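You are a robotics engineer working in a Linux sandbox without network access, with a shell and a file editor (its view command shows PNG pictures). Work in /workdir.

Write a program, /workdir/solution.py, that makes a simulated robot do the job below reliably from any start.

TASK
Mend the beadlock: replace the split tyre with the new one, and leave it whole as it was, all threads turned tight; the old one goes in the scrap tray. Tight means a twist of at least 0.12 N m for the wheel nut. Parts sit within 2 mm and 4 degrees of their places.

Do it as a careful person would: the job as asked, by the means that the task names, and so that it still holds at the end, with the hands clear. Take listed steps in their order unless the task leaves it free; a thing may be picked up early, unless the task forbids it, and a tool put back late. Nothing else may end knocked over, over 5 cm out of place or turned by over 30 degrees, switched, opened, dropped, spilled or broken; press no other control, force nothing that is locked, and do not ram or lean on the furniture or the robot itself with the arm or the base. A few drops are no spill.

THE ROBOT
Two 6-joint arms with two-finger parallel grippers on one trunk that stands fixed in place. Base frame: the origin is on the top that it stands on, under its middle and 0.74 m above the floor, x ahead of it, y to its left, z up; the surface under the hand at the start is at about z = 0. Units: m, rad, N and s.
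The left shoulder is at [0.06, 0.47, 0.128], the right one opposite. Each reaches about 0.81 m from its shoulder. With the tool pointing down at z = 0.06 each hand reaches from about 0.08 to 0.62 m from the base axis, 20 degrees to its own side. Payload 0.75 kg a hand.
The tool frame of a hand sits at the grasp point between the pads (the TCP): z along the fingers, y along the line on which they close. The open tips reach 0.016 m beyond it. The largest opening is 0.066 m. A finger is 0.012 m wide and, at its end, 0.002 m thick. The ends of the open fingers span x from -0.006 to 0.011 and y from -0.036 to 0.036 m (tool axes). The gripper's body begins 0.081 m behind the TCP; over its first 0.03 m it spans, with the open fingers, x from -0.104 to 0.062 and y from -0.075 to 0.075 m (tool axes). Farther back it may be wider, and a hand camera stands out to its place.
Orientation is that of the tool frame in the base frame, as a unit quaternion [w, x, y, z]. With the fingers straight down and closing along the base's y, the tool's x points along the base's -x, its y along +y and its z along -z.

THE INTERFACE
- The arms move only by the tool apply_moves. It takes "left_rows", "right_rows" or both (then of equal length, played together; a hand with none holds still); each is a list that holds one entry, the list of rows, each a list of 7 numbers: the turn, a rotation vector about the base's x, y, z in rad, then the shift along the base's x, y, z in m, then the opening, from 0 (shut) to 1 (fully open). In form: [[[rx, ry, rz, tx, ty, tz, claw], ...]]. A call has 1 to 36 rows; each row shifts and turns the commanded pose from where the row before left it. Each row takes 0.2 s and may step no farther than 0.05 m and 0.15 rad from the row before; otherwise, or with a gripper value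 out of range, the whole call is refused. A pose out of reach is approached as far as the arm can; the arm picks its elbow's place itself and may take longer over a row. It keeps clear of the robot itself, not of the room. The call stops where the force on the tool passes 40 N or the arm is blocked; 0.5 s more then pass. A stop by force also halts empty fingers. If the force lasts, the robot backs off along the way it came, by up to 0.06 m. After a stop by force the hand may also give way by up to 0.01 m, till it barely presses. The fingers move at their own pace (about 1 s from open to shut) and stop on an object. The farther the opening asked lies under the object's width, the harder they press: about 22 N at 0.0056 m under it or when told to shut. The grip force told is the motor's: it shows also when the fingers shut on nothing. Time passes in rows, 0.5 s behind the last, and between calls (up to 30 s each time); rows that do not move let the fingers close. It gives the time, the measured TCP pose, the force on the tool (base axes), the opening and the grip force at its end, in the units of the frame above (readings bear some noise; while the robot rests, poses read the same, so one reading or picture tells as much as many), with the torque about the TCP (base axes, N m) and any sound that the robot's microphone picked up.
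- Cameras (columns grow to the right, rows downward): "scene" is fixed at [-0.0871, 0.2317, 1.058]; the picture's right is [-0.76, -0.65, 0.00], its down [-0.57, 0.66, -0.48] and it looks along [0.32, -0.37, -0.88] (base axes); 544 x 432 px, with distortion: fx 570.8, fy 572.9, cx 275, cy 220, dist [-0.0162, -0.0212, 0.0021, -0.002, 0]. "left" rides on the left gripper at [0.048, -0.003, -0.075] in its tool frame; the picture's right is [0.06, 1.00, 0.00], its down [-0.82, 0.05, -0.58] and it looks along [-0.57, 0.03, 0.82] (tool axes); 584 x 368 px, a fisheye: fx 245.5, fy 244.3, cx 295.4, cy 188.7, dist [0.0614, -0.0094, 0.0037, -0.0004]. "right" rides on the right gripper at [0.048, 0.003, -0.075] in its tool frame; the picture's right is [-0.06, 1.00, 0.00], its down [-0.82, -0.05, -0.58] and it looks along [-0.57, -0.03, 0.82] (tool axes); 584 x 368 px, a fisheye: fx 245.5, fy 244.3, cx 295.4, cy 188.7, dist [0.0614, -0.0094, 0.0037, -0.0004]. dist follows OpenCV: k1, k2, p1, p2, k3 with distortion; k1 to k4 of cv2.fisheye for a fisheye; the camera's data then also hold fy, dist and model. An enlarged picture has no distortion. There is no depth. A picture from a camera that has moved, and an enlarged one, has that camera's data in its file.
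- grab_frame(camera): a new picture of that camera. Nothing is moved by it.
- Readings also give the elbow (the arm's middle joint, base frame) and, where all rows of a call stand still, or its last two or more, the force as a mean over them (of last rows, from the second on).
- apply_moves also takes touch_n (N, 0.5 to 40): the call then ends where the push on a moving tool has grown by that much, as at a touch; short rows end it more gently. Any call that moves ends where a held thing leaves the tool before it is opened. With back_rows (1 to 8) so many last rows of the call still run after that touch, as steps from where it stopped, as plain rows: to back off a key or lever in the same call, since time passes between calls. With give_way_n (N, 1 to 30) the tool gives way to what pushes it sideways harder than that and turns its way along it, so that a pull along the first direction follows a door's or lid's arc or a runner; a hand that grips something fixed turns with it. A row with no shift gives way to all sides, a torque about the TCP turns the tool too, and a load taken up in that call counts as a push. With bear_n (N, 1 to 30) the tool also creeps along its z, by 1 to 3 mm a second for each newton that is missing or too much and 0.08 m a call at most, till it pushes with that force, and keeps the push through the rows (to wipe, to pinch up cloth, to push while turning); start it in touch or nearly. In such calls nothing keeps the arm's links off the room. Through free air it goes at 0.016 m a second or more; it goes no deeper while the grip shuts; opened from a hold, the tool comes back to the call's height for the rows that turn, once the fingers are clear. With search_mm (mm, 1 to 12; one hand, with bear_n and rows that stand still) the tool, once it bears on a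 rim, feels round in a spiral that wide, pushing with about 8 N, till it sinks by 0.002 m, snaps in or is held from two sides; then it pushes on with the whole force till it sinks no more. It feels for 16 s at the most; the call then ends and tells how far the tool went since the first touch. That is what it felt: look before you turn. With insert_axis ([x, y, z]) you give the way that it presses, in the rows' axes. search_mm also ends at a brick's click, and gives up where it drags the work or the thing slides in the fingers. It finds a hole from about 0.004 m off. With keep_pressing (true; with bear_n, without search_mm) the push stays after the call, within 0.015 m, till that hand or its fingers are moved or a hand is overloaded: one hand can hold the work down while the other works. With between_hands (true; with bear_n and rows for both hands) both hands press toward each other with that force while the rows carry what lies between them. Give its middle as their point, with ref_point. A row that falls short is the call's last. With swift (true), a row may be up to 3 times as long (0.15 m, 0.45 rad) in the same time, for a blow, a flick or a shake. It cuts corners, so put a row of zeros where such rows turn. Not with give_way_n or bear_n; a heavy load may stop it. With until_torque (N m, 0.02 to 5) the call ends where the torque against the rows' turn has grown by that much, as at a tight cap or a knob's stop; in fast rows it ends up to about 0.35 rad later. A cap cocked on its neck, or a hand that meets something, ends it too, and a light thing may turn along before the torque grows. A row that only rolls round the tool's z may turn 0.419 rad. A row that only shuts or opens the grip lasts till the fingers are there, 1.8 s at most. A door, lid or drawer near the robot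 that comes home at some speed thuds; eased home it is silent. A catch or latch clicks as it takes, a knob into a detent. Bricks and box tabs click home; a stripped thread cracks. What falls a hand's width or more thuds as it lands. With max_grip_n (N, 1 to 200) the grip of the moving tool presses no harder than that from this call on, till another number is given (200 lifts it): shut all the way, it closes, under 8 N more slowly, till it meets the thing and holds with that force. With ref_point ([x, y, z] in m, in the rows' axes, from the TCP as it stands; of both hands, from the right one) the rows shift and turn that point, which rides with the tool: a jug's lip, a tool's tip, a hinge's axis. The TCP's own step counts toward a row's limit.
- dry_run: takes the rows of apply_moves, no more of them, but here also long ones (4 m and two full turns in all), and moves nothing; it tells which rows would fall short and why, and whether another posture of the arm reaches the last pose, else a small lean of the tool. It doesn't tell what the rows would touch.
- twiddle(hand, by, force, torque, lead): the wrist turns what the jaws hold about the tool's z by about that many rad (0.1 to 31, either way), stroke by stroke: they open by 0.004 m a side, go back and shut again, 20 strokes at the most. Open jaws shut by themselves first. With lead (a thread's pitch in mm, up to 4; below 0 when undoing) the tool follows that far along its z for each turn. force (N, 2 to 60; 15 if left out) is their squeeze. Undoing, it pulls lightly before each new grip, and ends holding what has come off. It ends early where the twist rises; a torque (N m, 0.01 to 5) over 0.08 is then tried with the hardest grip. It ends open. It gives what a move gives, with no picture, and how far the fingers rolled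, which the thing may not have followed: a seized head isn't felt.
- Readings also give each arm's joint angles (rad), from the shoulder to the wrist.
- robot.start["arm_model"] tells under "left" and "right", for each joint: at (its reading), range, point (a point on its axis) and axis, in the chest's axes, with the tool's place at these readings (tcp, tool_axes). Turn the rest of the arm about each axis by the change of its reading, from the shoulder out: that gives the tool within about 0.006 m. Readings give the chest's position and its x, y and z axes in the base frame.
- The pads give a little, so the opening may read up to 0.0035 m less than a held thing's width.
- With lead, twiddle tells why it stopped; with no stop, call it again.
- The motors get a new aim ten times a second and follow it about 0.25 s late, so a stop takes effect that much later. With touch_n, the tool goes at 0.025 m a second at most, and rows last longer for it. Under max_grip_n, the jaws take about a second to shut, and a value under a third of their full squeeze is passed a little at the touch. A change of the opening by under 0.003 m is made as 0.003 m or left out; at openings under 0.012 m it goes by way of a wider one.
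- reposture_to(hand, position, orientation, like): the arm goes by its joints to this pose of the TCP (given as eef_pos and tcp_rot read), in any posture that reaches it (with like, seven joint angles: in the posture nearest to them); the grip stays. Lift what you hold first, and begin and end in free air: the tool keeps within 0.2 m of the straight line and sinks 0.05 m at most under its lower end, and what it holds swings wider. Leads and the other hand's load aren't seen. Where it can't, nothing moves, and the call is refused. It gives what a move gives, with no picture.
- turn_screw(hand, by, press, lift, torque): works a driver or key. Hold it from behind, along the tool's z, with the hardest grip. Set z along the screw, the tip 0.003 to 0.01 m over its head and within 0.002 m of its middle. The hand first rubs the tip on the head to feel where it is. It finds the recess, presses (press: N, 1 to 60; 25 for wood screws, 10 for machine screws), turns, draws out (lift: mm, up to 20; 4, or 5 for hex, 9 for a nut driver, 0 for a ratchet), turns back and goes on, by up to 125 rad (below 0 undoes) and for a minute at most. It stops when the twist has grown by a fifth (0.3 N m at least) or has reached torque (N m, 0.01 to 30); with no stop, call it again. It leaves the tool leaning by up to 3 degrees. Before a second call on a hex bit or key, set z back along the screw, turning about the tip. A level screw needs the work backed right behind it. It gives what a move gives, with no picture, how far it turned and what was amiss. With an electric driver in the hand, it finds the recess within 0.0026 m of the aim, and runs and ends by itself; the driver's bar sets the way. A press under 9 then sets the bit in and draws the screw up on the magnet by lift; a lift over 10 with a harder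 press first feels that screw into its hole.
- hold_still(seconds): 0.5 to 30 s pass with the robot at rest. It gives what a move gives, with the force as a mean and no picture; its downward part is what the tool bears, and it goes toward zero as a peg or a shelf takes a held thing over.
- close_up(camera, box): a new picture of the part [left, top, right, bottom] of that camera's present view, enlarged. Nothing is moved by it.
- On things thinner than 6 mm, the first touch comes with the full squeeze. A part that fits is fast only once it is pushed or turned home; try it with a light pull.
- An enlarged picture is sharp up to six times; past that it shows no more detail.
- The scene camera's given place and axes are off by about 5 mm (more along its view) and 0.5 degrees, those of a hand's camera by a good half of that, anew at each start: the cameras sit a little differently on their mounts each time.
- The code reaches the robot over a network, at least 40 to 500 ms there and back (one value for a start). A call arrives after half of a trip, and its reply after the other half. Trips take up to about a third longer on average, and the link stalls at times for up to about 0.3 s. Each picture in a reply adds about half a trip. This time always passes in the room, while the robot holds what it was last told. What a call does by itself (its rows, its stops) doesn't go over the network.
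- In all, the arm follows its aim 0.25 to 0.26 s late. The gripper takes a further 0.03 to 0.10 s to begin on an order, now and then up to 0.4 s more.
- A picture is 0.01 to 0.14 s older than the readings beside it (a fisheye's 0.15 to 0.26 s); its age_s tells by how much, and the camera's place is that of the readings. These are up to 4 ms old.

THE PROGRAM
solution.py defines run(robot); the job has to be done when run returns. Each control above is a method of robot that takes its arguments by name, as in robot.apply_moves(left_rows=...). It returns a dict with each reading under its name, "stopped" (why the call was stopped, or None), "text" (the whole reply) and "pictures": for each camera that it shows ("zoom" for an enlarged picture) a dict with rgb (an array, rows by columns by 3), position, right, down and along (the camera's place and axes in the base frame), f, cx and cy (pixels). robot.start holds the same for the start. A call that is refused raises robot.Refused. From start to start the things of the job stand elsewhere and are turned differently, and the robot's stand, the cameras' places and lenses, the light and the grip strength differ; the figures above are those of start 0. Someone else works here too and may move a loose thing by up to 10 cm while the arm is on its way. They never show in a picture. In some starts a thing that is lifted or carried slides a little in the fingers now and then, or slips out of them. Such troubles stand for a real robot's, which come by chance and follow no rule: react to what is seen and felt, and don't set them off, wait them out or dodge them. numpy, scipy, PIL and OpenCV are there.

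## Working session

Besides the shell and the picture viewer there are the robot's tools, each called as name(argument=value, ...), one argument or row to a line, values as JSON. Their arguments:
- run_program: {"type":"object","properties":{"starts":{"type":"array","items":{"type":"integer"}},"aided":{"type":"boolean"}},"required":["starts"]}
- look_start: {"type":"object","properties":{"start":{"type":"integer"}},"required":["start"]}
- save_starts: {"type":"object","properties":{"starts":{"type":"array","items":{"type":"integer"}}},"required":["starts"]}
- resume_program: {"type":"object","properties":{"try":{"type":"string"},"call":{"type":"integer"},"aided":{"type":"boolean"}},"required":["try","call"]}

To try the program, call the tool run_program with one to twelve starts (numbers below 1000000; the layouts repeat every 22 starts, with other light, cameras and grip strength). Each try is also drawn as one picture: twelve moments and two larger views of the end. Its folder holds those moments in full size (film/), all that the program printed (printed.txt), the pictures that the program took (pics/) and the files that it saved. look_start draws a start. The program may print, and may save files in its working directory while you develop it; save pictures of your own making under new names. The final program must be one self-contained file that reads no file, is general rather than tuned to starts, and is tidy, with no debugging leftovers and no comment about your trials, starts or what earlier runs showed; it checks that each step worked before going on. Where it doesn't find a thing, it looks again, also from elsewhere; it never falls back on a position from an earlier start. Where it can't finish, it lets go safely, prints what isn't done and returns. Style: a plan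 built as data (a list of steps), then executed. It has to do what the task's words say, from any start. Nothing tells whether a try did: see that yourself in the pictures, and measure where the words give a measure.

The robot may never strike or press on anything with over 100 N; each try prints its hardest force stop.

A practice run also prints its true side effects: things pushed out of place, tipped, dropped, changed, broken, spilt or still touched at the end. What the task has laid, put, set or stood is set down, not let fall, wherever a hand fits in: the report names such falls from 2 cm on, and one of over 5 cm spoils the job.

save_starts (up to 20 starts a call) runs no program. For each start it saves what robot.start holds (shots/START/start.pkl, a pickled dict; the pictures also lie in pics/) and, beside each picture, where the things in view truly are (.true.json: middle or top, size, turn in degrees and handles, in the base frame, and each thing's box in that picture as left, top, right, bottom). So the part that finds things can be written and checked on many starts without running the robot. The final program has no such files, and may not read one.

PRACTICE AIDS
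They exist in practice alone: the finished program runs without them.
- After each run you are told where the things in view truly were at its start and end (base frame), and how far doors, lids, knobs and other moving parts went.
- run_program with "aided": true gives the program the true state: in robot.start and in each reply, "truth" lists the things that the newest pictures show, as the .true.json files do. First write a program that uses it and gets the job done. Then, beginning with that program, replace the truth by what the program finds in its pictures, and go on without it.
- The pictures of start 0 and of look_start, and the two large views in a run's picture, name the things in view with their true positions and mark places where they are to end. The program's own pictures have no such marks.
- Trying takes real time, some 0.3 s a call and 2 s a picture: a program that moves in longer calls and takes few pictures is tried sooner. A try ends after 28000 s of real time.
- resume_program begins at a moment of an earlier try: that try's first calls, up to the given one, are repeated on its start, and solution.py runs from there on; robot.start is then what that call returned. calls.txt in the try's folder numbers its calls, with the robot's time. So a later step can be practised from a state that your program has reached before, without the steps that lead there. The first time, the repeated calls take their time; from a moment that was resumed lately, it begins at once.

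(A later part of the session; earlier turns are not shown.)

```bash
cd /workdir && ls src && wc -l src/*.py && grep -n FACE_DRAG src/*.py && cat src/70_job.py
```

```text
00_head.py
10_geometry.py
20_arm.py
25_hand.py
30_camera.py
40_edges.py
50_things.py
55_table.py
58_fallen.py
60_eye.py
70_job.py
    7 src/00_head.py
  134 src/10_geometry.py
  203 src/20_arm.py
   42 src/25_hand.py
   74 src/30_camera.py
  115 src/40_edges.py
  158 src/50_things.py
   86 src/55_table.py
   75 src/58_fallen.py
   82 src/60_eye.py
  601 src/70_job.py
 1577 total
src/70_job.py:14:FACE_DRAG = 6 * DEG  # the nut takes the face round this far as it tightens
src/70_job.py:499:            yaw += wrap(self.spokes_found + FACE_DRAG - self.spokes_held - yaw, 60 * DEG)


# ---------------------------------------------------------------- the job

HOVER, TRAVEL, OVER_LEAFLET, VANTAGE = 0.075, 0.145, 0.21, 0.30
VANTAGE_POINTS = [(0.14, -0.2, 0), (0.22, -0.05, 0), (0.28, -0.28, 0), (0.32, -0.38, 2.9),
                  (0.28, -0.15, 2.9), (0.28, -0.1, -1.4), (0.33, -0.42, -0.7)]
CALIBRATION_VIEWS = [((0, 0, 0.2), 0), ((0, 0, 0.16), -1.4), ((-0.05, 0.06, 0.16), 0), ((-0.05, -0.06, 0.16), 0),
                     ((0, 0, 0.16), 1.4), ((0, 0, 0.15), 3.0), ((0, 0, 0.14), 0)]
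WORK_RADIUS = 0.33  # what lies farther from the stand belongs to other jobs
PRESS = 2.5 * MM
PITCH, THREAD_START, WRIST_END = 1.25 * MM, NUT.entry - 4 * MM, 2.6
TIGHT, WANTED_TWIST = 0.12, 0.18
FACE_DRAG = 6 * DEG  # the nut takes the face round this far as it tightens

# How far a thing may be from where it is expected: mm along and degrees about x, y and z; and mm to search.
LYING = (6, 6, 3, 1, 1, 5), 12 * MM
IN_HAND = (3, 1, 3, 1, 4, 1), 7 * MM
UPRIGHT = (1.5, 1.5, 4, 0.5, 0.5, 1), 6 * MM


class Setback(Exception):
    """A step has gone wrong in a way that another go may mend."""


def require(condition, trouble):
    if not condition:
        raise Setback(trouble)


class Job:
    """The steps of the work, and what is known of the things: their `places`, and the `held` part's `grasp`."""

    def __init__(self, robot):
        self.arm = Arm(robot)
        self.eye = Eye(robot, self.arm)
        self.table = Table()
        self.shoulder = self.arm.chain.points[0] * (1, 1, 0)
        self.places = {POST: frame(), ARM_FOOT: frame(self.shoulder)}
        self.picture = self.held = self.grasp = None
        self.spokes_found = self.spokes_held = None

    # ------------------------------------------------------------ where things are

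    def pose_of(self, thing):
        return self.arm.pose @ self.grasp if thing is self.held else self.places[thing]

    def spot_of(self, thing):
        return self.pose_of(thing)[:3, 3]

    def on_axis(self, height):
        return self.spot_of(STAND) + UP * height

    def off_axis(self, spot):
        return norm((spot - self.spot_of(STAND))[:2])

    def mounted(self, thing):
        return self.off_axis(self.spot_of(thing)) < 3 * MM

    def seated(self, part):
        return norm(self.spot_of(part) - self.on_axis(part.seat)) < 2.2 * MM and lean(self.pose_of(part)) < 3 * DEG

    def bodies(self, besides=None):
        """The things that may hide another, with their poses; tray, post and foot only if they have its colour."""
        left_out = {besides, TRAY, POST, ARM_FOOT} - set(LOOKALIKES.get(besides, ()))
        return [(thing, self.pose_of(thing)) for thing in self.places if thing not in left_out]

    # ------------------------------------------------------------ moving

    def go(self, *targets, **options):
        stopped = self.arm.move(*targets, **options)
        require(not stopped, stopped)

    def rise(self, height, speed=0.06):
        here = self.arm.pose
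        if here[2, 3] < height - 2 * MM:
            self.go(shifted(here, UP * (height - here[2, 3])), speed=speed)

    def route(self, target):
        """The poses on the way: up, across and down, over the stand and clear of the leaflet."""
        here = self.arm.pose
        step = offset(here, target)
        if norm(step[:2]) < 8 * MM and norm(step[3:]) < 0.2:
            return [target]
        surround = self.table.surround()
        for level in np.maximum((TRAVEL, OVER_LEAFLET, VANTAGE), max(here[2, 3], target[2, 3])):
            corners = [shifted(pose, UP * (level - pose[2, 3])) for pose in (here, target)]
            poses = [self.arm.chain.pose(q + self.arm.zero) for q in self.arm.line(corners, 0.25)]
            if all(clearance(pose, OPEN_WIDTH, surround) > 10 * MM for pose in poses if pose[2, 3] > level - MM):
                break
        return corners + [target]

    def travel(self, target):
        self.go(*self.route(target))

    def can_travel(self, target):
        return self.arm.reaches(*self.route(target))

    def bearing(self, spot):
        """The arm's direction to a spot; the last joint then stands at this less the hand's yaw."""
        return np.arctan2(*(spot - self.shoulder)[1::-1])

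    def obstacles(self, part):
        """Points on all that the hand has to keep off while it handles the part."""
        clouds = [apply(pose, thing.cloud()) for thing, pose in self.places.items() if thing is not part]
        return np.concatenate(clouds + [self.table.surround()])

    def heading(self, spot, part):
        """The yaw, nearest to straight ahead, at which the hand has room and reach to take the part there, or None."""
        cloud = self.obstacles(part)
        cloud = cloud[norm(cloud[:, :2] - spot[:2]) > 32 * MM]
        bearing = self.bearing(spot)
        rooms = {yaw: clearance(part.grasping(spot, yaw), part.opening, cloud)
                 for yaw in (bearing, *np.arange(-11, 13) * 15 * DEG) if abs(wrap(bearing - yaw)) < 2.8}
        ranked = sorted(rooms, key=lambda yaw: 2 * MM * abs(yaw) - min(rooms[yaw], 14 * MM))
        return next((yaw for yaw in ranked if rooms[yaw] > 2 * MM and self.can_travel(part.grasping(spot, yaw))), None)

    def best_hand_pose(self, part, width, options):
        """Of (cost, hand pose) options for holding the part at that width, the best that has reach and room."""
        cloud, ranked = self.obstacles(part), []
        for cost, pose in options:
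            for lift in (0, 2.5 * MM, 5 * MM):
                tool = shifted(pose, UP * lift)
                if apply(tool, HAND_CORNERS)[:, 2].min() > MM:
                    room = clearance(tool, opening_for(width), cloud, width)
                    if room > MM:
                        ranked.append((cost + 30 * lift + 40 * max(10 * MM - room, 0), tool))
        for _, tool in sorted(ranked, key=itemgetter(0)):
            if self.can_travel(tool):
                return tool
        raise Setback(f"the hand has no room at the {part.name}")

    def hover_level(self, spot):
        return TRAVEL if self.off_axis(spot) < 75 * MM else HOVER

    def bringing(self, spot, yaw):
        """The hand's pose that stands the held part on the spot."""
        tool = frame(spot, (0, 0, yaw)) @ inverse(self.grasp)
        if lean(tool) < 2 * DEG:
            tool = hand_down((0, 0, 0), yaw)
        return shifted(tool, spot - apply(tool, self.grasp[:3, 3]))

    # ------------------------------------------------------------ looking

    def see(self, thing, doubt, reach):
        """Fit a thing about its known pose in an enlarged picture; keeps the pose if it fits, and tells so."""
        over_stand = self.off_axis(self.spot_of(thing)) < 30 * MM
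        shown = [thing, STAND] if over_stand else [thing]
        points = np.concatenate([apply(self.pose_of(each), each.cloud()) for each in shown])
        self.picture = self.eye.zoom(points, 8 + 1500 * reach)
        if over_stand:
            self.eye.take_fix(self.picture, self.places[STAND], self.bodies(STAND))
        fit = fit_shape(self.picture, thing, self.pose_of(thing), doubt, reach, self.bodies(thing))
        if fit:
            self.places[thing] = fit.pose
            if thing is self.held:
                self.grasp = inverse(self.arm.pose) @ fit.pose
        return bool(fit)

    def map_table(self):
        """A wide picture, put into the table's map; and the bodies that hide the table in it."""
        picture = self.eye.frame()
        bodies = [(WHOLE_WHEEL if thing is STAND else thing, pose) for thing, pose in self.bodies()
                  if thing in (STAND, self.held)]
        self.table.update(picture, bodies)
        self.arm.wall = self.table.wall
        return picture, bodies

    def search(self, thing, near=None):
        """Go from one vantage point to the next, and yield every likely pose of the thing; then the less likely."""
        points, doubtful = VANTAGE_POINTS, []
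        if near is not None:
            points = sorted(points, key=lambda point: norm(near[:2, 3] - point[:2]) + abs(point[2]))
        for x, y, yaw in points:
            self.travel(hand_down((x, y, VANTAGE), yaw))
            picture, bodies = self.map_table()
            bodies += self.bodies(thing)
            if isinstance(thing, Part):
                doubtful += self.table.candidates(picture, thing, bodies, leeway=1.9)
            yield from (pose for _, pose in self.table.candidates(picture, thing, bodies))
        if isinstance(thing, Part):
            yield from (pose for _, pose in sorted(doubtful, key=itemgetter(0)))
            yield frame(self.on_axis(thing.seat))

    def hover_over(self, thing, guess):
        """Measure the thing from above; the hand's yaw if it stands there upright with room for the hand, else None."""
        spot = guess[:3, 3]
        yaw = 0.0 if thing is TRAY else self.heading(spot, thing)
        if yaw is not None:
            self.places[thing] = frame(spot, (0, 0, turn_of(guess)))
            if not self.held:
                self.arm.grip(thing.opening)
            self.travel(hand_down((*spot[:2], TRAVEL if thing is TRAY else self.hover_level(spot)), yaw))
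            if self.see(thing, *(UPRIGHT if self.mounted(thing) else LYING)):
                if self.mounted(thing) or rests_upright(self.picture, thing, self.places[thing]):
                    return yaw
        self.places.pop(thing, None)
        return None

    def locate(self, thing):
        """Find the thing, at its last place or wherever it has got to, and stand it up if it has fallen over.

        Ends over it, and returns the hand's yaw.
        """
        last, tried = self.places.get(thing), []
        for guess in chain([] if last is None else [last], self.search(thing, last)):
            if self.off_axis(guess[:3, 3]) > WORK_RADIUS or any(norm(guess[:3, 3] - spot) < 15 * MM for spot in tried):
                continue
            tried.append(guess[:3, 3])
            for _ in range(8):
                yaw = self.hover_over(thing, guess)
                if yaw is not None:
                    return yaw
                seen = None if thing is TRAY else self.study(thing, guess[:3, 3] + UP * thing.level)
                if seen is None:
                    break
                foot = apply(seen, UP * thing.level) - UP * thing.level
                threaded = thing is NUT and self.off_axis(foot) < 3 * MM
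                guess = frame(foot) if threaded or norm(foot - guess[:3, 3]) > 6 * MM else self.stand_up(thing, seen)
        raise Setback(f"the {thing.name} isn't to be seen")

    def look_round(self, spot):
        """Enlarged pictures of what lies about a spot, from every side that has room for the hand."""
        pictures, cloud = [], self.obstacles(None)
        self.rise(TRAVEL)
        self.arm.grip(OPEN_WIDTH)
        for wrist in np.linspace(-2.6, 2.6, 6):
            for level in (TRAVEL, OVER_LEAFLET):
                over = hand_down((*spot[:2], level), self.bearing(spot) - wrist)
                pose = over @ frame((0.5 * (level - spot[2]), 0, 0))
                if clearance(pose, OPEN_WIDTH, cloud) > 15 * MM and self.can_travel(pose):
                    self.travel(pose)
                    pictures.append(self.eye.zoom(spot + around(8) * 60 * MM))
                    break
        return pictures

    def silhouettes(self, part, spot, pictures, span=None):
        return [Silhouette(picture, part, spot, span or 1.5 * part.radius, self.bodies(part), self.table)
                for picture in pictures]

    def study(self, part, spot):
        """The pose of the part if it lies, any way up, about that spot; else None."""
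        pictures = self.look_round(spot)
        for span in (60 * MM, 40 * MM, None):
            spot = meeting_point(self.silhouettes(part, spot, pictures, span), spot)
        score = partial(overlap, part, self.silhouettes(part, spot, pictures))
        share, waist = climb(score, any_way_up(spot), 4 * MM, 0.3)
        if share < 0.5:
            return None
        either_way = [waist @ frame(turn=(turn, 0, 0)) for turn in (0, np.pi)]
        waist = max(either_way, key=lambda way: score(way) - 20 * min(abs(part.lowest(way)), 5 * MM))
        return waist @ inverse(part.waist)

    def check_hold(self):
        """See how the held part lies in the fingers."""
        require(self.arm.width > self.held.width - 5 * MM, f"the {self.held.name} has slipped out")
        require(self.see(self.held, *IN_HAND), f"the {self.held.name} isn't in the fingers as it was taken")

    # ------------------------------------------------------------ handling

    def shut_on(self, part, width):
        require(abs(self.arm.grip(0) - width) < 2.5 * MM, f"the fingers missed the {part.name}")

    def take_up(self, part, pose=None):
        """Count the part between the shut fingers as held, upright unless its pose is given, and lift it."""
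        tool, spot = self.arm.pose, (self.places[part] if pose is None else pose)[:3, 3]
        self.places[part] = frame(spot, (0, 0, yaw_of(tool))) if pose is None else pose
        self.held, self.grasp = part, inverse(tool) @ self.places[part]
        self.grasp[1, 3] = 0
        self.rise(self.hover_level(spot), speed=0.04)

    def stand_up(self, part, pose):
        """Take a fallen part across its waist or hub, and put it down more upright; returns where."""
        waist, options = pose @ part.waist, []
        by_hub = part is FACE and tilt(pose) < 40 * DEG
        level, width = (part.height, part.width) if by_hub else (part.level, 2 * part.radius - MM)
        for yaw, pitch in product(np.arange(24) * 15 * DEG, np.arange(-180, 180, 3) * DEG):
            tool = pose @ hand_down(UP * level, yaw, pitch) @ frame(-PADS)
            if tilt(tool) > 135 * DEG:
                left = max(part.off_upright(frame(turn=(0, pitch, 0))) - 40 * DEG, 0)
                view = np.arccos(-(tool @ self.eye.mount)[2, 2])
                options.append((left + 0.2 * lean(tool) + 0.2 * view + abs(tool[2, 1]), tool))
        grasp = inverse(self.best_hand_pose(part, width, options)) @ waist
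        self.arm.grip(opening_for(width))
        self.travel(shifted(waist @ inverse(grasp), UP * (part.radius + 15 * MM)))
        for height in (part.radius + 15 * MM, 12 * MM, 0, 0):
            target = shifted(waist @ inverse(grasp), UP * height)
            self.go(target, speed=0.04)
            self.arm.settle(target, MM, 3)
            picture = self.eye.zoom(waist[:3, 3] + around(8) * 1.5 * part.radius)
            score = partial(overlap, part, self.silhouettes(part, waist[:3, 3], [picture]))
            share, waist = climb(lambda at: score(at) - 15 * norm(offset(waist, at)[:3]), [waist], 3 * MM, 0)
            require(share > 0.35, f"the {part.name} isn't between the fingers")
        self.shut_on(part, width)
        self.take_up(part, waist @ inverse(part.waist))
        self.put_away()
        return self.places[part]

    def gripping(self, part, yaw):
        """The hand's pose for taking the part."""
        return part.grasping(self.on_axis(part.seat) if self.seated(part) else self.spot_of(part), yaw)

    def grasp_upright(self, part, yaw):
        """Come down round the part that stands under the hand, and shut the fingers on it."""
        target = self.gripping(part, yaw)
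        self.go(shifted(target, UP * (self.arm.pose[2, 3] - target[2, 3])), shifted(target, UP * MM), speed=0.06)
        for _ in range(3):
            self.arm.settle(self.gripping(part, yaw), 0.6 * MM, 3)
            require(self.see(part, *UPRIGHT), f"the {part.name} isn't between the fingers")
            if norm(offset(self.arm.pose, self.gripping(part, yaw))[:3]) < 1.1 * MM:
                break
        self.shut_on(part, part.width)

    def fetch(self, part):
        """Take the part from wherever it lies, and lift it."""
        if self.held and self.see(part, *IN_HAND):
            return
        self.put_away()
        yaw = self.locate(part)
        if part is FACE:
            spokes = spoke_angle(self.picture, self.places[FACE], self.bodies(FACE))
            self.spokes_found = spokes if self.spokes_found is None else self.spokes_found
            self.spokes_held = spokes - yaw
        if part is NUT and self.mounted(NUT):
            self.unscrew()
        else:
            self.grasp_upright(part, yaw)
        self.take_up(part)
        self.check_hold()

    def let_go(self, spot):
        """Open the fingers round the part that now stands on the spot, and draw them up and off it."""
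        part, self.held = self.held, None
        self.places[part] = frame(spot)
        self.arm.release()
        self.rise(self.hover_level(spot))

    def set_down(self, spot, yaw):
        self.check_hold()
        self.go(self.bringing(spot + UP * 8 * MM, yaw), speed=0.06)
        self.go(self.bringing(spot - UP * PRESS, yaw), speed=0.02, learn=False)
        self.let_go(spot)

    def free_spot(self):
        """A bare spot for the held part: roomy for it and for the hand, within easy reach and near the stand."""
        part, cloud = self.held, self.obstacles(self.held)
        spots, room = Table.CELLS[::5, ::5].reshape(-1, 3), self.table.room()[::5, ::5].ravel()
        for thing, pose in self.places.items():
            if thing is not part:
                room = np.minimum(room, norm(spots[:, :2] - pose[:2, 3]) - thing.radius)
        reach = norm(spots - self.shoulder)
        strain = np.abs(reach - reach.clip(0.27, 0.52))
        cost = norm(spots - self.spot_of(STAND)) + 4 * np.maximum(65 * MM - room, 0) + 2 * strain
        cost[(room < part.radius + 12 * MM) | (reach < 0.195) | (reach > 0.56)] = np.inf
        for index in np.flatnonzero(np.isfinite(cost)):
            gap = clearance(part.grasping(spots[index], 0), part.opening, cloud)
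            cost[index] += 12 * max(28 * MM - gap, 0) if gap > 8 * MM else np.inf
        require(np.isfinite(cost).any(), "no bare spot on the table")
        return spots[cost.argmin()]

    def park(self):
        """Stand the held part on a spot of the table that is still bare when the hand gets there."""
        for _ in range(4):
            spot = self.free_spot()
            self.travel(hand_down((*spot[:2], HOVER), 0))
            self.map_table()
            if self.table.room()[Table.cell_at(spot)] > self.held.radius + 8 * MM:
                return self.set_down(spot, 0)
        raise Setback("no spot on the table stays bare")

    # ------------------------------------------------------------ the nut's thread

    def nut_height(self):
        require(self.see(NUT, *UPRIGHT) and self.off_axis(self.spot_of(NUT)) < 5 * MM, "the nut isn't on the stud")
        return self.spot_of(NUT)[2]

    def take_nut(self, wrist):
        """Wind the open hand back to that wrist angle and grip the nut on the stud; returns the nut's height."""
        arm = self.arm
        arm.grip(NUT.opening)
        require(not arm.roll(wrist - arm.aim[5]), "the hand met something")
        for _ in range(3):
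            height = self.nut_height()
            tips = height + (-2 * MM if height < NUT.seat + 3 * MM else NUT.tips)
            target = hand_down(self.on_axis(tips) + TIPS, yaw_of(arm.pose))
            if norm(offset(arm.pose, target)[:3]) < 10 * MM:
                break
            self.go(target, speed=0.05)
        arm.settle(target, 0.5 * MM, 4)
        self.shut_on(NUT, NUT.width)
        return height

    def turn_nut(self, turn):
        """Turn the gripped nut along its thread; returns the twist that the wrist reads."""
        stopped = self.arm.roll(turn, -turn / (2 * np.pi) * PITCH)
        require(not stopped, stopped)
        return self.arm.reply["right_ft_torque"][2]

    def over_nut(self, wrist):
        spot = self.on_axis(TRAVEL)
        self.travel(hand_down(spot, self.bearing(spot) - wrist))

    # ------------------------------------------------------------ the steps

    def calibrate(self):
        """Find the stand, and calibrate the arm and the camera on it."""
        self.travel(hand_down((*VANTAGE_POINTS[0][:2], VANTAGE), 0))
        self.eye.learn_wood()
        self.eye.sight_fingers()
        for stand in self.search(STAND):
            fits = 0
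            for shift, yaw in CALIBRATION_VIEWS:
                self.go(hand_down(stand[:3, 3] + shift, yaw))
                if not fits:
                    self.eye.sight_fingers()
                    stand = next((pose for _, pose in self.table.candidates(self.eye.frame(), STAND)), stand)
                picture = self.eye.zoom(apply(stand, WHOLE_WHEEL.cloud()), 20)
                fit = fit_shape(picture, WHOLE_WHEEL, stand, (15, 15, 15, 4, 4, 6), 15 * MM if fits < 3 else 8 * MM)
                if fit:
                    stand, fits = self.eye.sight_stand(picture, fit.pose), fits + 1
                elif not fits:
                    break
            if fits >= 5:
                self.places[STAND] = stand
                self.places.update({part: frame(self.on_axis(part.seat)) for part in (OLD_TYRE, RING, FACE, NUT)})
                return
        raise Setback("the tyre stand isn't to be seen")

    def survey(self):
        """Map the table with the calibrated camera, and note where the new tyre and the tray lie."""
        self.table, found = Table(), {NEW_TYRE: [], TRAY: []}
        for count, (x, y, yaw) in enumerate(VANTAGE_POINTS):
            if count < 4 or not all(found.values()):
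                self.travel(hand_down((x, y, VANTAGE), yaw))
                picture, bodies = self.map_table()
                for thing in found:
                    found[thing] += self.table.candidates(picture, thing, bodies + self.bodies(thing))
        for thing in found:
            require(found[thing], f"the {thing.name} isn't to be seen")
            self.places[thing] = min(found[thing], key=itemgetter(0))[1]
        self.table.complete_leaflet()

    def unscrew(self):
        """Turn the nut up the stud, stroke by stroke, till it comes along when the hand lifts."""
        self.over_nut(WRIST_END)
        for _ in range(16):
            height = self.take_nut(WRIST_END)
            self.turn_nut(-2 * WRIST_END)
            if height > NUT.seat + 5.5 * MM:
                height = min(self.nut_height(), THREAD_START)
                self.rise(self.arm.pose[2, 3] + 5 * MM, speed=0.02)
                if self.nut_height() > height + 2.5 * MM:
                    return
        raise Setback("the wheel nut doesn't come off")

    def set_aside(self, part):
        self.fetch(part)
        self.park()
        self.locate(part)

    def scrap(self, part):
        """Stand the part in the middle of the tray."""
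        self.fetch(part)
        self.locate(TRAY)
        spot = self.spot_of(TRAY) * (1, 1, 0) + UP * Tray.FLOOR
        yaw = self.heading(spot, part)
        require(yaw is not None, "the hand has no room in the tray")
        self.travel(hand_down((*spot[:2], HOVER + TRAY.height), yaw))
        self.set_down(spot, yaw)
        self.locate(part)
        inside = apply(inverse(self.places[TRAY]), self.spot_of(part))
        require((np.abs(inside[:2]) < TRAY.size / 2 - part.radius).all(), f"the {part.name} isn't in the tray")

    def start_on(self, part, yaw):
        """Line the held part up just over the drum or the stud, and work it on a little; tells if it went on."""
        over, inside = self.on_axis(part.entry + 3 * MM), self.on_axis(part.entry - 4.5 * MM)
        self.go(self.bringing(over, yaw), speed=0.04)
        for _ in range(3):
            self.arm.settle(self.bringing(over, yaw), 0.4 * MM, 3)
            self.check_hold()
            if self.off_axis(self.spot_of(part)) < part.play:
                break
        self.go(self.bringing(inside, yaw), speed=0.02, learn=False)
        for wriggles in range(4):
            if wriggles:
                stopped = self.arm.wriggle(self.bringing(inside - (self.spot_of(part) - inside) * (0.5, 0.5, 0), yaw))
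                require(not stopped, stopped)
            self.check_hold()
            if self.spot_of(part)[2] < inside[2] + 1.9 * MM:
                return True
        return False

    def mount(self, part):
        """Put the part on the drum or the stud; the nut comes to rest on the thread's start."""
        self.fetch(part)
        yaw = self.heading(self.on_axis(part.seat), part)
        require(yaw is not None, "the hand has no room at the stand")
        if part is FACE:
            yaw += wrap(self.spokes_found + FACE_DRAG - self.spokes_held - yaw, 60 * DEG)
        self.travel(self.bringing(self.on_axis(STAND.height + 14 * MM), yaw))
        self.check_hold()
        require(any(self.start_on(part, yaw) for _ in range(4)), f"the {part.name} doesn't go on")
        rest = self.on_axis(THREAD_START if part is NUT else part.seat)
        self.go(self.bringing(rest - UP * PRESS, yaw), speed=0.02, learn=False)
        self.let_go(rest)
        self.locate(part)
        require(norm(self.spot_of(part) - rest) < 2.2 * MM, f"the {part.name} isn't on its seat")

    def tighten(self):
        """Run the nut down, then turn it in short steps till the twist stands well over the least asked.

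        Side loads build up along a stroke and add to the reading, so it counts only right after a new grip.
        """
        self.over_nut(-WRIST_END)
        idle, twist, pushes = [], 0.0, 0
        for _ in range(24):
            if self.take_nut(-WRIST_END) > NUT.seat + 1.6 * MM:
                idle += [self.turn_nut(WRIST_END / 2) for _ in range(4)]
                continue
            twists, twist = [], 0.0
            while self.arm.aim[5] < WRIST_END and twist < WANTED_TWIST and sum(t > 0.08 for t in twists) < 7:
                twists.append(self.turn_nut(0.25) - np.median(idle or [0.04]))
                twist = sum(twists[-3:]) / 3
            pushes += twist > 0.08
            if (twist >= WANTED_TWIST and len(twists) <= 3) or pushes >= 5:
                break
        self.arm.grip(NUT.opening)
        self.rise(TRAVEL)
        require(abs(self.nut_height() - NUT.seat) < 1.5 * MM, "the wheel nut isn't down on the face")
        require(twist > TIGHT + 0.015, "the wheel nut isn't tight")

    def put_away(self):
        """Set what is held on a free spot, as nearly upright as the hand can lean for it."""
        if self.held:
            part, spot, options = self.held, self.free_spot(), []
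            for yaw, pitch in product(np.arange(-6, 6) * 30 * DEG, np.arange(-60, 61, 3) * DEG):
                tool = hand_down((0, 0, 0), yaw, pitch)
                waist = tool @ self.grasp @ part.waist
                shift = spot - (*waist[:2, 3], part.lowest(waist))
                options.append((part.off_upright(waist) + 0.03 * abs(yaw), shifted(tool, shift)))
            tool = self.best_hand_pose(part, self.arm.width, options)
            self.travel(shifted(tool, UP * 25 * MM))
            self.arm.settle(shifted(tool, UP * 25 * MM), MM, 3)
            self.go(shifted(tool, -UP * MM), speed=0.02, learn=False)
            self.let_go(spot)

    def withdraw(self):
        self.travel(hand_down((*VANTAGE_POINTS[0][:2], VANTAGE), 0))

    def recover(self):
        """After a setback: keep what is still in the fingers, else open them; and come up."""
        if self.held and self.arm.width < self.held.width - 5 * MM:
            spot = self.spot_of(self.held) * (1, 1, 0)
            self.places[self.held] = frame(self.on_axis(self.held.seat) if self.off_axis(spot) < 25 * MM else spot)
            self.held = None
        if not self.held:
            self.arm.release()
        self.arm.move(shifted(self.arm.pose, UP * max(0.0, TRAVEL - self.arm.pose[2, 3])), speed=0.05)


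PLAN = [
    ("find the stand", Job.calibrate),
    ("find the new tyre and the tray", Job.survey),
    ("unscrew the wheel nut", Job.fetch, NUT),
    ("set the nut aside", Job.set_aside, NUT),
    ("set the face aside", Job.set_aside, FACE),
    ("set the bead ring aside", Job.set_aside, RING),
    ("put the split tyre in the scrap tray", Job.scrap, OLD_TYRE),
    ("put on the new tyre", Job.mount, NEW_TYRE),
    ("put on the bead ring", Job.mount, RING),
    ("put on the face", Job.mount, FACE),
    ("put on the nut", Job.mount, NUT),
    ("turn the nut tight", Job.tighten),
]
CLOSING = [
    ("put away what is held", Job.put_away),
    ("take the hand clear", Job.withdraw),
]
GOES = 5


def attempt(job, title, step, *things):
    """Run a step till it has worked, a few times at the most."""
    for _ in range(GOES):
        try:
            step(job, *things)
            return True
        except (Setback, job.arm.robot.Refused) as trouble:
            print(f"{title}: {trouble}")
            job.recover()
    return False


def run(robot):
    job = Job(robot)
    left = list(PLAN)
    while left and attempt(job, *left[0]):
        left.pop(0)
    for step in CLOSING:
        attempt(job, *step)
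    print("Not done: " + "; ".join(title for title, *_ in left) if left else "The beadlock is mended.")
```

```bash
cd /workdir && for s in 202 147; do echo "=== $s"; grep -n -B12 -A8 -E "isn't" runs/047_start$s/out.txt | cut -c1-220 | head -80; done
```

```text
=== 202
33-  113 wheel nut n 40 0.78 at [250. -355.1 95.6] d[0.1 0.2 1.] tilt 0.8 hand [-1.8 0.1 17.3] w26.4 | fix 0.89 rel [0.1 0.1 95.6] | true [247. -350. 95.] y123.0 t3
34-  115 wheel nut n 42 0.83 at [251.6 -354.8 99.8] d[1.7 0.3 4.3] tilt 1.0 hand [-1.8 0.1 17.3] w26.4 | fix 0.90 rel [1.7 0.4 99.8] | true [248. -349. 100.] y123.0 t3
35-  117 wheel nut n 55 0.96 at [251.7 -355. 127.5] d[0.4 -0. 0.4] tilt 2.9 hand [-1.4 0. 16.9] w26.4 | fix 0.86 rel [1.8 0.2 127.5] | true [248. -350. 127.] y123.0 t3
36-== set the nut aside call 117 t 272
37-  118 wheel nut n 49 0.88 at [251.8 -354.9 127.5] d[0.1 0.1 0.1] tilt 3.4 hand [-1.3 -0.1 16.8] w26.4 | fix 0.88 rel [1.9 0.3 127.5] | true [248. -350. 127.] y123.0 t3
38-  122 wheel nut n 43 0.80 at [153.4 -176.2 56.] d[0.2 0. -0.2] tilt 1.2 hand [-1.5 -0.1 17.1] w26.4 | true [149. -174. 56.] y-54.0 t1
39-  130 wheel nut n 65 0.90 at [150.3 -177.1 1.1] d[0.3 2.9 1.1] tilt 0.4 hand [-0.6 1. 74.3] w44.3 | true [145. -175. 1.] y-54.0 t0
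40-  130 nut's bore n 24 1.00 at [150.3 -177.1 1.3] d[-0. 0. -1.9] tilt 0.4 hand [-0.5 1. 74.2] w44.3
41-== set the face aside call 130 t 294
42-  134 wheel face n100 0.99 at [249.5 -355.2 73.5] d[-0.4 -0. 0.5] tilt 0.0 hand [-3.6 2.2 72.6] w36.3 | fix 0.88 rel [-0.4 -0. 73.5] | true [247. -350. 73.] y-89.0 t0
43-  139 wheel face n 79 0.97 at [249.7 -355.3 73.4] d[0.1 -0. -0.1] tilt 0.1 hand [3.6 0.2 21.] w36.3 | fix 0.91 rel [-0.2 -0.1 73.4] | true [247. -350. 73.] y-89.0 t0
44-  142 wheel face n 16 0.17 at [247.8 -355. 116.8] d[-1.8 -0.2 -6.3] tilt 4.6 hand [5.5 -0.2 27.4] w18.6 | fix 0.93 rel [-2.1 0.3 116.8] | true [247. -349. 123.] y-90.0 t0
45:set the face aside: the wheel face isn't in the fingers as it was taken
46-  144 wheel face n 63 0.60 at [249.5 -353.7 124.] d[-0.1 -0.1 0.2] tilt 0.8 hand [3.8 -0.1 21.] w18.6 | fix 0.91 rel [-0.4 1.5 124.] | true [247. -348. 124.] y-89.0 t0
47-  147 wheel face n 91 0.98 at [204.8 -236.9 52.2] d[0.2 0. 0.1] tilt 0.5 hand [3.7 -0.1 20.9] w18.6 | true [201. -233. 52.] y-89.0 t1
48-  155 wheel face n129 0.97 at [211.3 -239.1 0.1] d[1.3 0.9 0.1] tilt 0.2 hand [-0.2 0.8 74.5] w36.6 | true [207. -235. 0.] y-89.0 t0
49-== set the bead ring aside call 155 t 329
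50-  159 bead ring n100 1.00 at [249.8 -355.2 65.4] d[-0.1 -0. 0.4] tilt 0.3 hand [-1.4 1.7 82.3] w65.4 | fix 0.89 rel [-0.1 -0. 65.4] | true [247. -350. 65.] y-90.0 t0
51-  161 bead ring n 87 0.94 at [249.8 -355.3 65.4] d[-0. -0. 0.] tilt 0.3 hand [3.5 -0.1 17.3] w65.4 | fix 0.92 rel [-0.1 -0. 65.4] | true [247. -350. 65.] y-90.0 t0
52-  164 bead ring n128 1.00 at [249.3 -354.2 127.] d[-0. 0. 0.3] tilt 0.3 hand [3.5 0. 17.2] w50.2 | fix 0.94 rel [-0.6 1. 127.] | true [246. -349. 127.] y-90.0 t0
53-  167 bead ring n126 0.98 at [65.6 -196.9 57.6] d[0. 0. 0.1] tilt 0.2 hand [3.5 0. 17.1] w50.2 | true [61. -196. 57.] y-90.0 t0
=== 147
61-  199 new tyre n143 1.00 at [208.3 -175.2 -0.1] d[0.7 -2.3 -0.1] tilt 0.1 hand [1.9 -9.3 78.6] w66.0 | true [209. -178. 0.] y-12.0 t0
62-  204 new tyre n142 0.99 at [208.7 -174.7 -0.1] d[0.4 0.4 -0.1] tilt 0.1 hand [2.7 0.2 28.5] w66.0 | true [209. -177. 0.] y-12.0 t0
63-  207 new tyre n142 0.99 at [208. -176.1 47.2] d[-0.4 -0.3 0.4] tilt 0.3 hand [2.7 -0.3 28.4] w56.3 | true [208. -179. 47.] y-12.0 t0
64-  210 new tyre n141 0.99 at [346. -199.6 113.3] d[-0. -0. -0.] tilt 0.5 hand [2.8 -0.3 28.4] w56.3 | fix 0.92 rel [-0.9 -3.5 113.3] | true [346. -203. 113.] y-12.0 t0
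65-  215 new tyre n139 0.97 at [345.8 -196.1 73.] d[0. 0. -0.] tilt 0.4 hand [2.7 -0.3 28.4] w56.3 | fix 0.92 rel [-1. -0. 73.] | true [346. -200. 73.] y-12.0 t0
66-  219 new tyre n139 0.97 at [347.7 -195. 73.3] d[-0. -0. 0.] tilt 0.4 hand [2.8 -0.3 28.4] w56.3 | fix 0.95 rel [0.8 1.1 73.3] | true [348. -199. 73.] y-12.0 t0
67-  223 new tyre n139 0.97 at [346.6 -195.5 74.] d[0. 0. 0.] tilt 0.4 hand [2.8 -0.3 28.4] w56.3 | fix 0.95 rel [-0.3 0.6 74.] | true [347. -199. 74.] y-12.0 t0
68-  225 new tyre n138 0.97 at [347.3 -195.7 66.9] d[-0. -0. -0.] tilt 0.3 hand [2.8 -0.3 28.4] w56.3 | fix 0.92 rel [0.4 0.4 66.9] | true [348. -199. 66.] y-12.0 t0
69-  232 new tyre n117 1.00 at [347.3 -195.8 39.4] d[0.4 0.3 0.4] tilt 0.1 hand [-1.2 1.1 106.6] w66.0 | fix 0.91 rel [0.4 0.3 39.4] | true [348. -200. 39.] y-12.0 t0
70-== put on the bead ring call 232 t 530
71-  236 bead ring n137 0.96 at [170.3 -58.7 -0.7] d[0.2 -0.3 -0.3] tilt 0.2 hand [2.4 -1.9 73.7] w66.0 | true [172. -61. 0.] y-86.0 t0
72-  241 bead ring n 0 0.00 at [170.3 -58.7 -0.7] d[0. 0. 0.] tilt 0.2 hand [4.3 -0.1 16.4] w65.6 | true [206. 28. 0.] y-85.0 t0
73:put on the bead ring: the bead ring isn't between the fingers
74-  247 bead ring n 0 0.00 at [170.3 -58.7 -0.7] d[0. 0. 0.] tilt 0.0 hand [0.4 -0.9 76.5] w66.0 | true [206. 28. 0.] y-85.0 t0
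75-  266 bead ring n138 0.97 at [203.8 30.3 -1.] d[0.1 -0.5 4.] tilt 0.3 hand [2. -0.4 79.2] w66.0 | true [206. 28. 0.] y-85.0 t0
76-  271 bead ring n136 0.96 at [204. 30.2 -0.9] d[0.2 -0. 0.1] tilt 0.3 hand [3.8 0.9 16.2] w66.0 | true [206. 28. 0.] y-85.0 t0
77-  275 bead ring n138 0.97 at [204.1 30.3 -0.8] d[0.1 0.1 0.1] tilt 0.3 hand [4.5 1.4 16.7] w66.0 | true [206. 28. 0.] y-85.0 t0
78-  277 bead ring n137 0.96 at [204.2 30.3 -0.8] d[0.2 -0.1 0.] tilt 0.3 hand [3.7 0.1 18.6] w66.0 | true [206. 28. 0.] y-85.0 t0
79-  280 bead ring n127 0.99 at [203.6 29.6 53.3] d[-0.3 -0.1 -0.] tilt 0.4 hand [4.1 -0.1 18.6] w50.7 | true [206. 27. 54.] y-85.0 t0
80-  283 bead ring n125 0.98 at [345.1 -195.4 116.6] d[0. -0. -0.] tilt 1.0 hand [4. -0.2 18.6] w50.7 | fix 0.93 rel [-1.8 0.6 116.6] | true [345. -199. 116.] y-85.0 t1
81-  288 bead ring n 83 0.68 at [345.8 -196.7 73.8] d[-0. 0. 0.] tilt 0.8 hand [4.1 -0.1 18.6] w50.7 | fix 0.95 rel [-1.1 -0.6 73.8] | true [346. -200. 73.] y-84.0 t1
```

```bash
cd /workdir && sed -i 's/^FACE_DRAG = 6 \* DEG/FACE_DRAG = 4 * DEG/' src/70_job.py && cat src/[0-8]*.py > solution.py && python3 -m py_compile solution.py && wc -l solution.py && awk 'length>120' solution.py; grep -n -i -E "truth|open\(|debug|pickle|imwrite|print\(" solution.py; python3 -m pyflakes solution.py 2>/dev/null; for s in 202 147 205; do echo "== $s"; sed -n '/== turn the nut/,$p' runs/047_start$s/out.txt | cut -c1-200 | tail -22; done
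```

```text
1577 solution.py
1565:            print(f"{title}: {trouble}")
1577:    print("Not done: " + "; ".join(title for title, *_ in left) if left else "The beadlock is mended.")
== 202
  421 wheel nut n 68 0.97 at [250.5 -355.4 88.2] d[0. 0. -1.] tilt 0.8 hand [3.3 -2.2 15.4] w43.7 | fix 0.88 rel [0.6 -0.2 88.2] | true [247. -350. 88.] y36.0 t0
       turn 0.25 q6 -2.34 lag -0.0005 T 0.13 w 26.4 F [1.8, 3.9, -1.8]
       turn 0.25 q6 -2.10 lag 0.0058 T 0.10 w 26.4 F [1.2, 4.3, -1.7]
       turn 0.25 q6 -1.85 lag 0.0092 T 0.13 w 26.4 F [3.0, 6.9, 0.8]
       turn 0.25 q6 -1.61 lag 0.0151 T 0.10 w 26.4 F [3.6, 6.3, -0.4]
       turn 0.25 q6 -1.36 lag 0.0166 T 0.10 w 26.4 F [5.8, 6.4, 0.1]
       turn 0.25 q6 -1.11 lag 0.0153 T 0.08 w 26.4 F [8.0, 5.2, -0.4]
       turn 0.25 q6 -0.86 lag 0.0190 T 0.07 w 26.4 F [7.4, 5.5, 0.2]
       turn 0.25 q6 -0.61 lag 0.0210 T 0.07 w 26.4 F [7.7, 6.7, 0.7]
       turn 0.25 q6 -0.36 lag 0.0186 T 0.12 w 26.4 F [12.3, 7.2, 2.1]
       turn 0.25 q6 -0.11 lag 0.0155 T 0.13 w 26.4 F [11.1, 7.0, -0.7]
       turn 0.25 q6 0.14 lag 0.0167 T 0.18 w 26.4 F [11.3, 5.9, 0.1]
       turn 0.25 q6 0.40 lag 0.0098 T 0.20 w 26.4 F [11.0, 4.4, 3.1]
       turn 0.25 q6 0.65 lag 0.0070 T 0.23 w 26.4 F [11.4, 4.0, 0.3]
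  442 wheel nut n 70 0.98 at [250.5 -355.4 87.6] d[-0. 0. -0.6] tilt 0.9 hand [3.6 -2.2 15.4] w44.3 | fix 0.89 rel [0.6 -0.1 87.6] | true [247. -350. 87.] y-149.0 t0
       turn 0.25 q6 -2.36 lag 0.0199 T 0.35 w 26.4 F [-0.5, 0.8, -0.3]
       turn 0.25 q6 -2.12 lag 0.0298 T 0.41 w 26.4 F [0.7, 4.0, 0.3]
  452 wheel nut n 67 0.94 at [249.8 -355.4 87.5] d[-0.7 -0. -0.1] tilt 1.0 hand [4.5 -4.1 56.8] w44.3 | fix 0.86 rel [-0.1 -0.2 87.5] | true [247. -350. 87.] y-168.0 t0
== put away what is held call 452 t 808
== take the hand clear call 452 t 808
The beadlock is mended.
cpu 20 s
== 147
       turn 1.30 q6 2.62 lag -0.0077 T 0.06 w 26.9 F [-1.1, -1.1, -5.1]
  466 wheel nut n 68 0.97 at [347.3 -196.1 88.1] d[-0.2 0.1 -1.1] tilt 0.9 hand [3.6 -3.3 16.2] w43.9 | fix 0.90 rel [0.5 0. 88.1] | true [347. -200. 88.] y13.0 t0
       turn 0.25 q6 -2.34 lag -0.0006 T 0.05 w 26.5 F [2.5, 2.9, 0.0]
       turn 0.25 q6 -2.11 lag 0.0146 T 0.09 w 26.5 F [3.8, 3.9, 0.8]
       turn 0.25 q6 -1.85 lag 0.0125 T 0.10 w 26.5 F [6.2, 5.7, 1.8]
       turn 0.25 q6 -1.61 lag 0.0184 T 0.12 w 26.5 F [5.7, 5.8, 3.4]
       turn 0.25 q6 -1.36 lag 0.0187 T 0.12 w 26.5 F [5.7, 6.5, 3.5]
       turn 0.25 q6 -1.11 lag 0.0177 T 0.12 w 26.5 F [7.1, 8.8, 3.8]
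       turn 0.25 q6 -0.86 lag 0.0178 T 0.09 w 26.5 F [8.3, 7.8, 1.8]
       turn 0.25 q6 -0.61 lag 0.0132 T 0.12 w 26.5 F [7.9, 7.7, 4.1]
       turn 0.25 q6 -0.37 lag 0.0256 T 0.23 w 26.5 F [5.9, 5.8, 3.0]
       turn 0.25 q6 -0.12 lag 0.0249 T 0.21 w 26.5 F [7.2, 7.5, 3.2]
       turn 0.25 q6 0.13 lag 0.0246 T 0.23 w 26.7 F [6.9, 7.9, 2.6]
  485 wheel nut n 69 0.97 at [347.4 -196. 87.7] d[0.1 0. -0.4] tilt 1.0 hand [2.5 -2. 18.5] w44.7 | fix 0.90 rel [0.5 0.1 87.7] | true [347. -200. 87.] y-135.0 t0
       turn 0.25 q6 -2.36 lag 0.0197 T 0.30 w 26.5 F [1.4, 2.5, -0.2]
       turn 0.25 q6 -2.11 lag 0.0199 T 0.25 w 26.7 F [2.5, 2.3, 0.2]
       turn 0.25 q6 -1.86 lag 0.0232 T 0.30 w 27.0 F [-0.6, 2.0, 0.9]
  496 wheel nut n 68 0.96 at [347.1 -196.2 87.4] d[-0.3 -0.2 -0.3] tilt 1.0 hand [3.7 -2.4 58.6] w44.0 | fix 0.88 rel [0.2 -0.2 87.4] | true [347. -200. 87.] y-147.0 t0
== put away what is held call 496 t 1070
== take the hand clear call 496 t 1070
The beadlock is mended.
cpu 23 s
== 205
       turn 1.30 q6 -0.01 lag 0.0137 T 0.07 w 26.5 F [5.3, 6.8, 4.9]
       turn 1.30 q6 1.30 lag 0.0018 T 0.04 w 26.5 F [5.0, 5.8, 2.8]
       turn 1.30 q6 2.61 lag -0.0058 T 0.01 w 26.5 F [2.0, 2.2, 0.1]
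  448 wheel nut n 67 0.95 at [256.9 -208.5 88.1] d[0.2 -0.1 -1.] tilt 0.7 hand [3.5 -2.3 15.9] w44.5 | fix 0.88 rel [0.5 -0.2 88.1] | true [247. -200. 88.] y4.0 t0
       turn 0.25 q6 -2.34 lag 0.0070 T 0.13 w 26.5 F [2.9, 3.8, -0.5]
       turn 0.25 q6 -2.09 lag 0.0060 T 0.13 w 26.5 F [3.1, 4.0, -0.3]
       turn 0.25 q6 -1.85 lag 0.0099 T 0.10 w 26.5 F [3.5, 4.8, 1.1]
       turn 0.25 q6 -1.60 lag 0.0172 T 0.14 w 26.5 F [2.8, 3.5, 0.0]
       turn 0.25 q6 -1.35 lag 0.0103 T 0.11 w 26.5 F [3.1, 3.7, 0.4]
       turn 0.25 q6 -1.10 lag 0.0143 T 0.14 w 26.5 F [3.3, 4.0, -0.2]
       turn 0.25 q6 -0.86 lag 0.0180 T 0.11 w 26.5 F [3.0, 2.8, 0.5]
       turn 0.25 q6 -0.61 lag 0.0270 T 0.24 w 26.5 F [4.8, 5.7, 3.8]
       turn 0.25 q6 -0.36 lag 0.0275 T 0.27 w 26.5 F [5.2, 5.6, 3.7]
       turn 0.25 q6 -0.12 lag 0.0320 T 0.30 w 26.5 F [6.7, 5.1, 3.5]
  466 wheel nut n 68 0.96 at [257. -208.5 87.6] d[0.1 0. -0.5] tilt 0.8 hand [2.7 -1. 14.9] w44.5 | fix 0.91 rel [0.6 -0.2 87.6] | true [247. -200. 87.] y-131.0 t0
       turn 0.25 q6 -2.36 lag 0.0211 T 0.35 w 26.5 F [0.7, 2.6, -0.9]
       turn 0.25 q6 -2.11 lag 0.0184 T 0.32 w 26.5 F [-0.4, 0.1, 0.3]
  476 wheel nut n 64 0.90 at [256.6 -208.4 87.3] d[-0.4 0.1 -0.3] tilt 0.8 hand [3.8 -1.7 58.7] w44.5 | fix 0.85 rel [0.1 -0.1 87.3] | true [247. -200. 87.] y-146.0 t0
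== put away what is held call 476 t 870
== take the hand clear call 476 t 870
The beadlock is mended.
cpu 20 s
```

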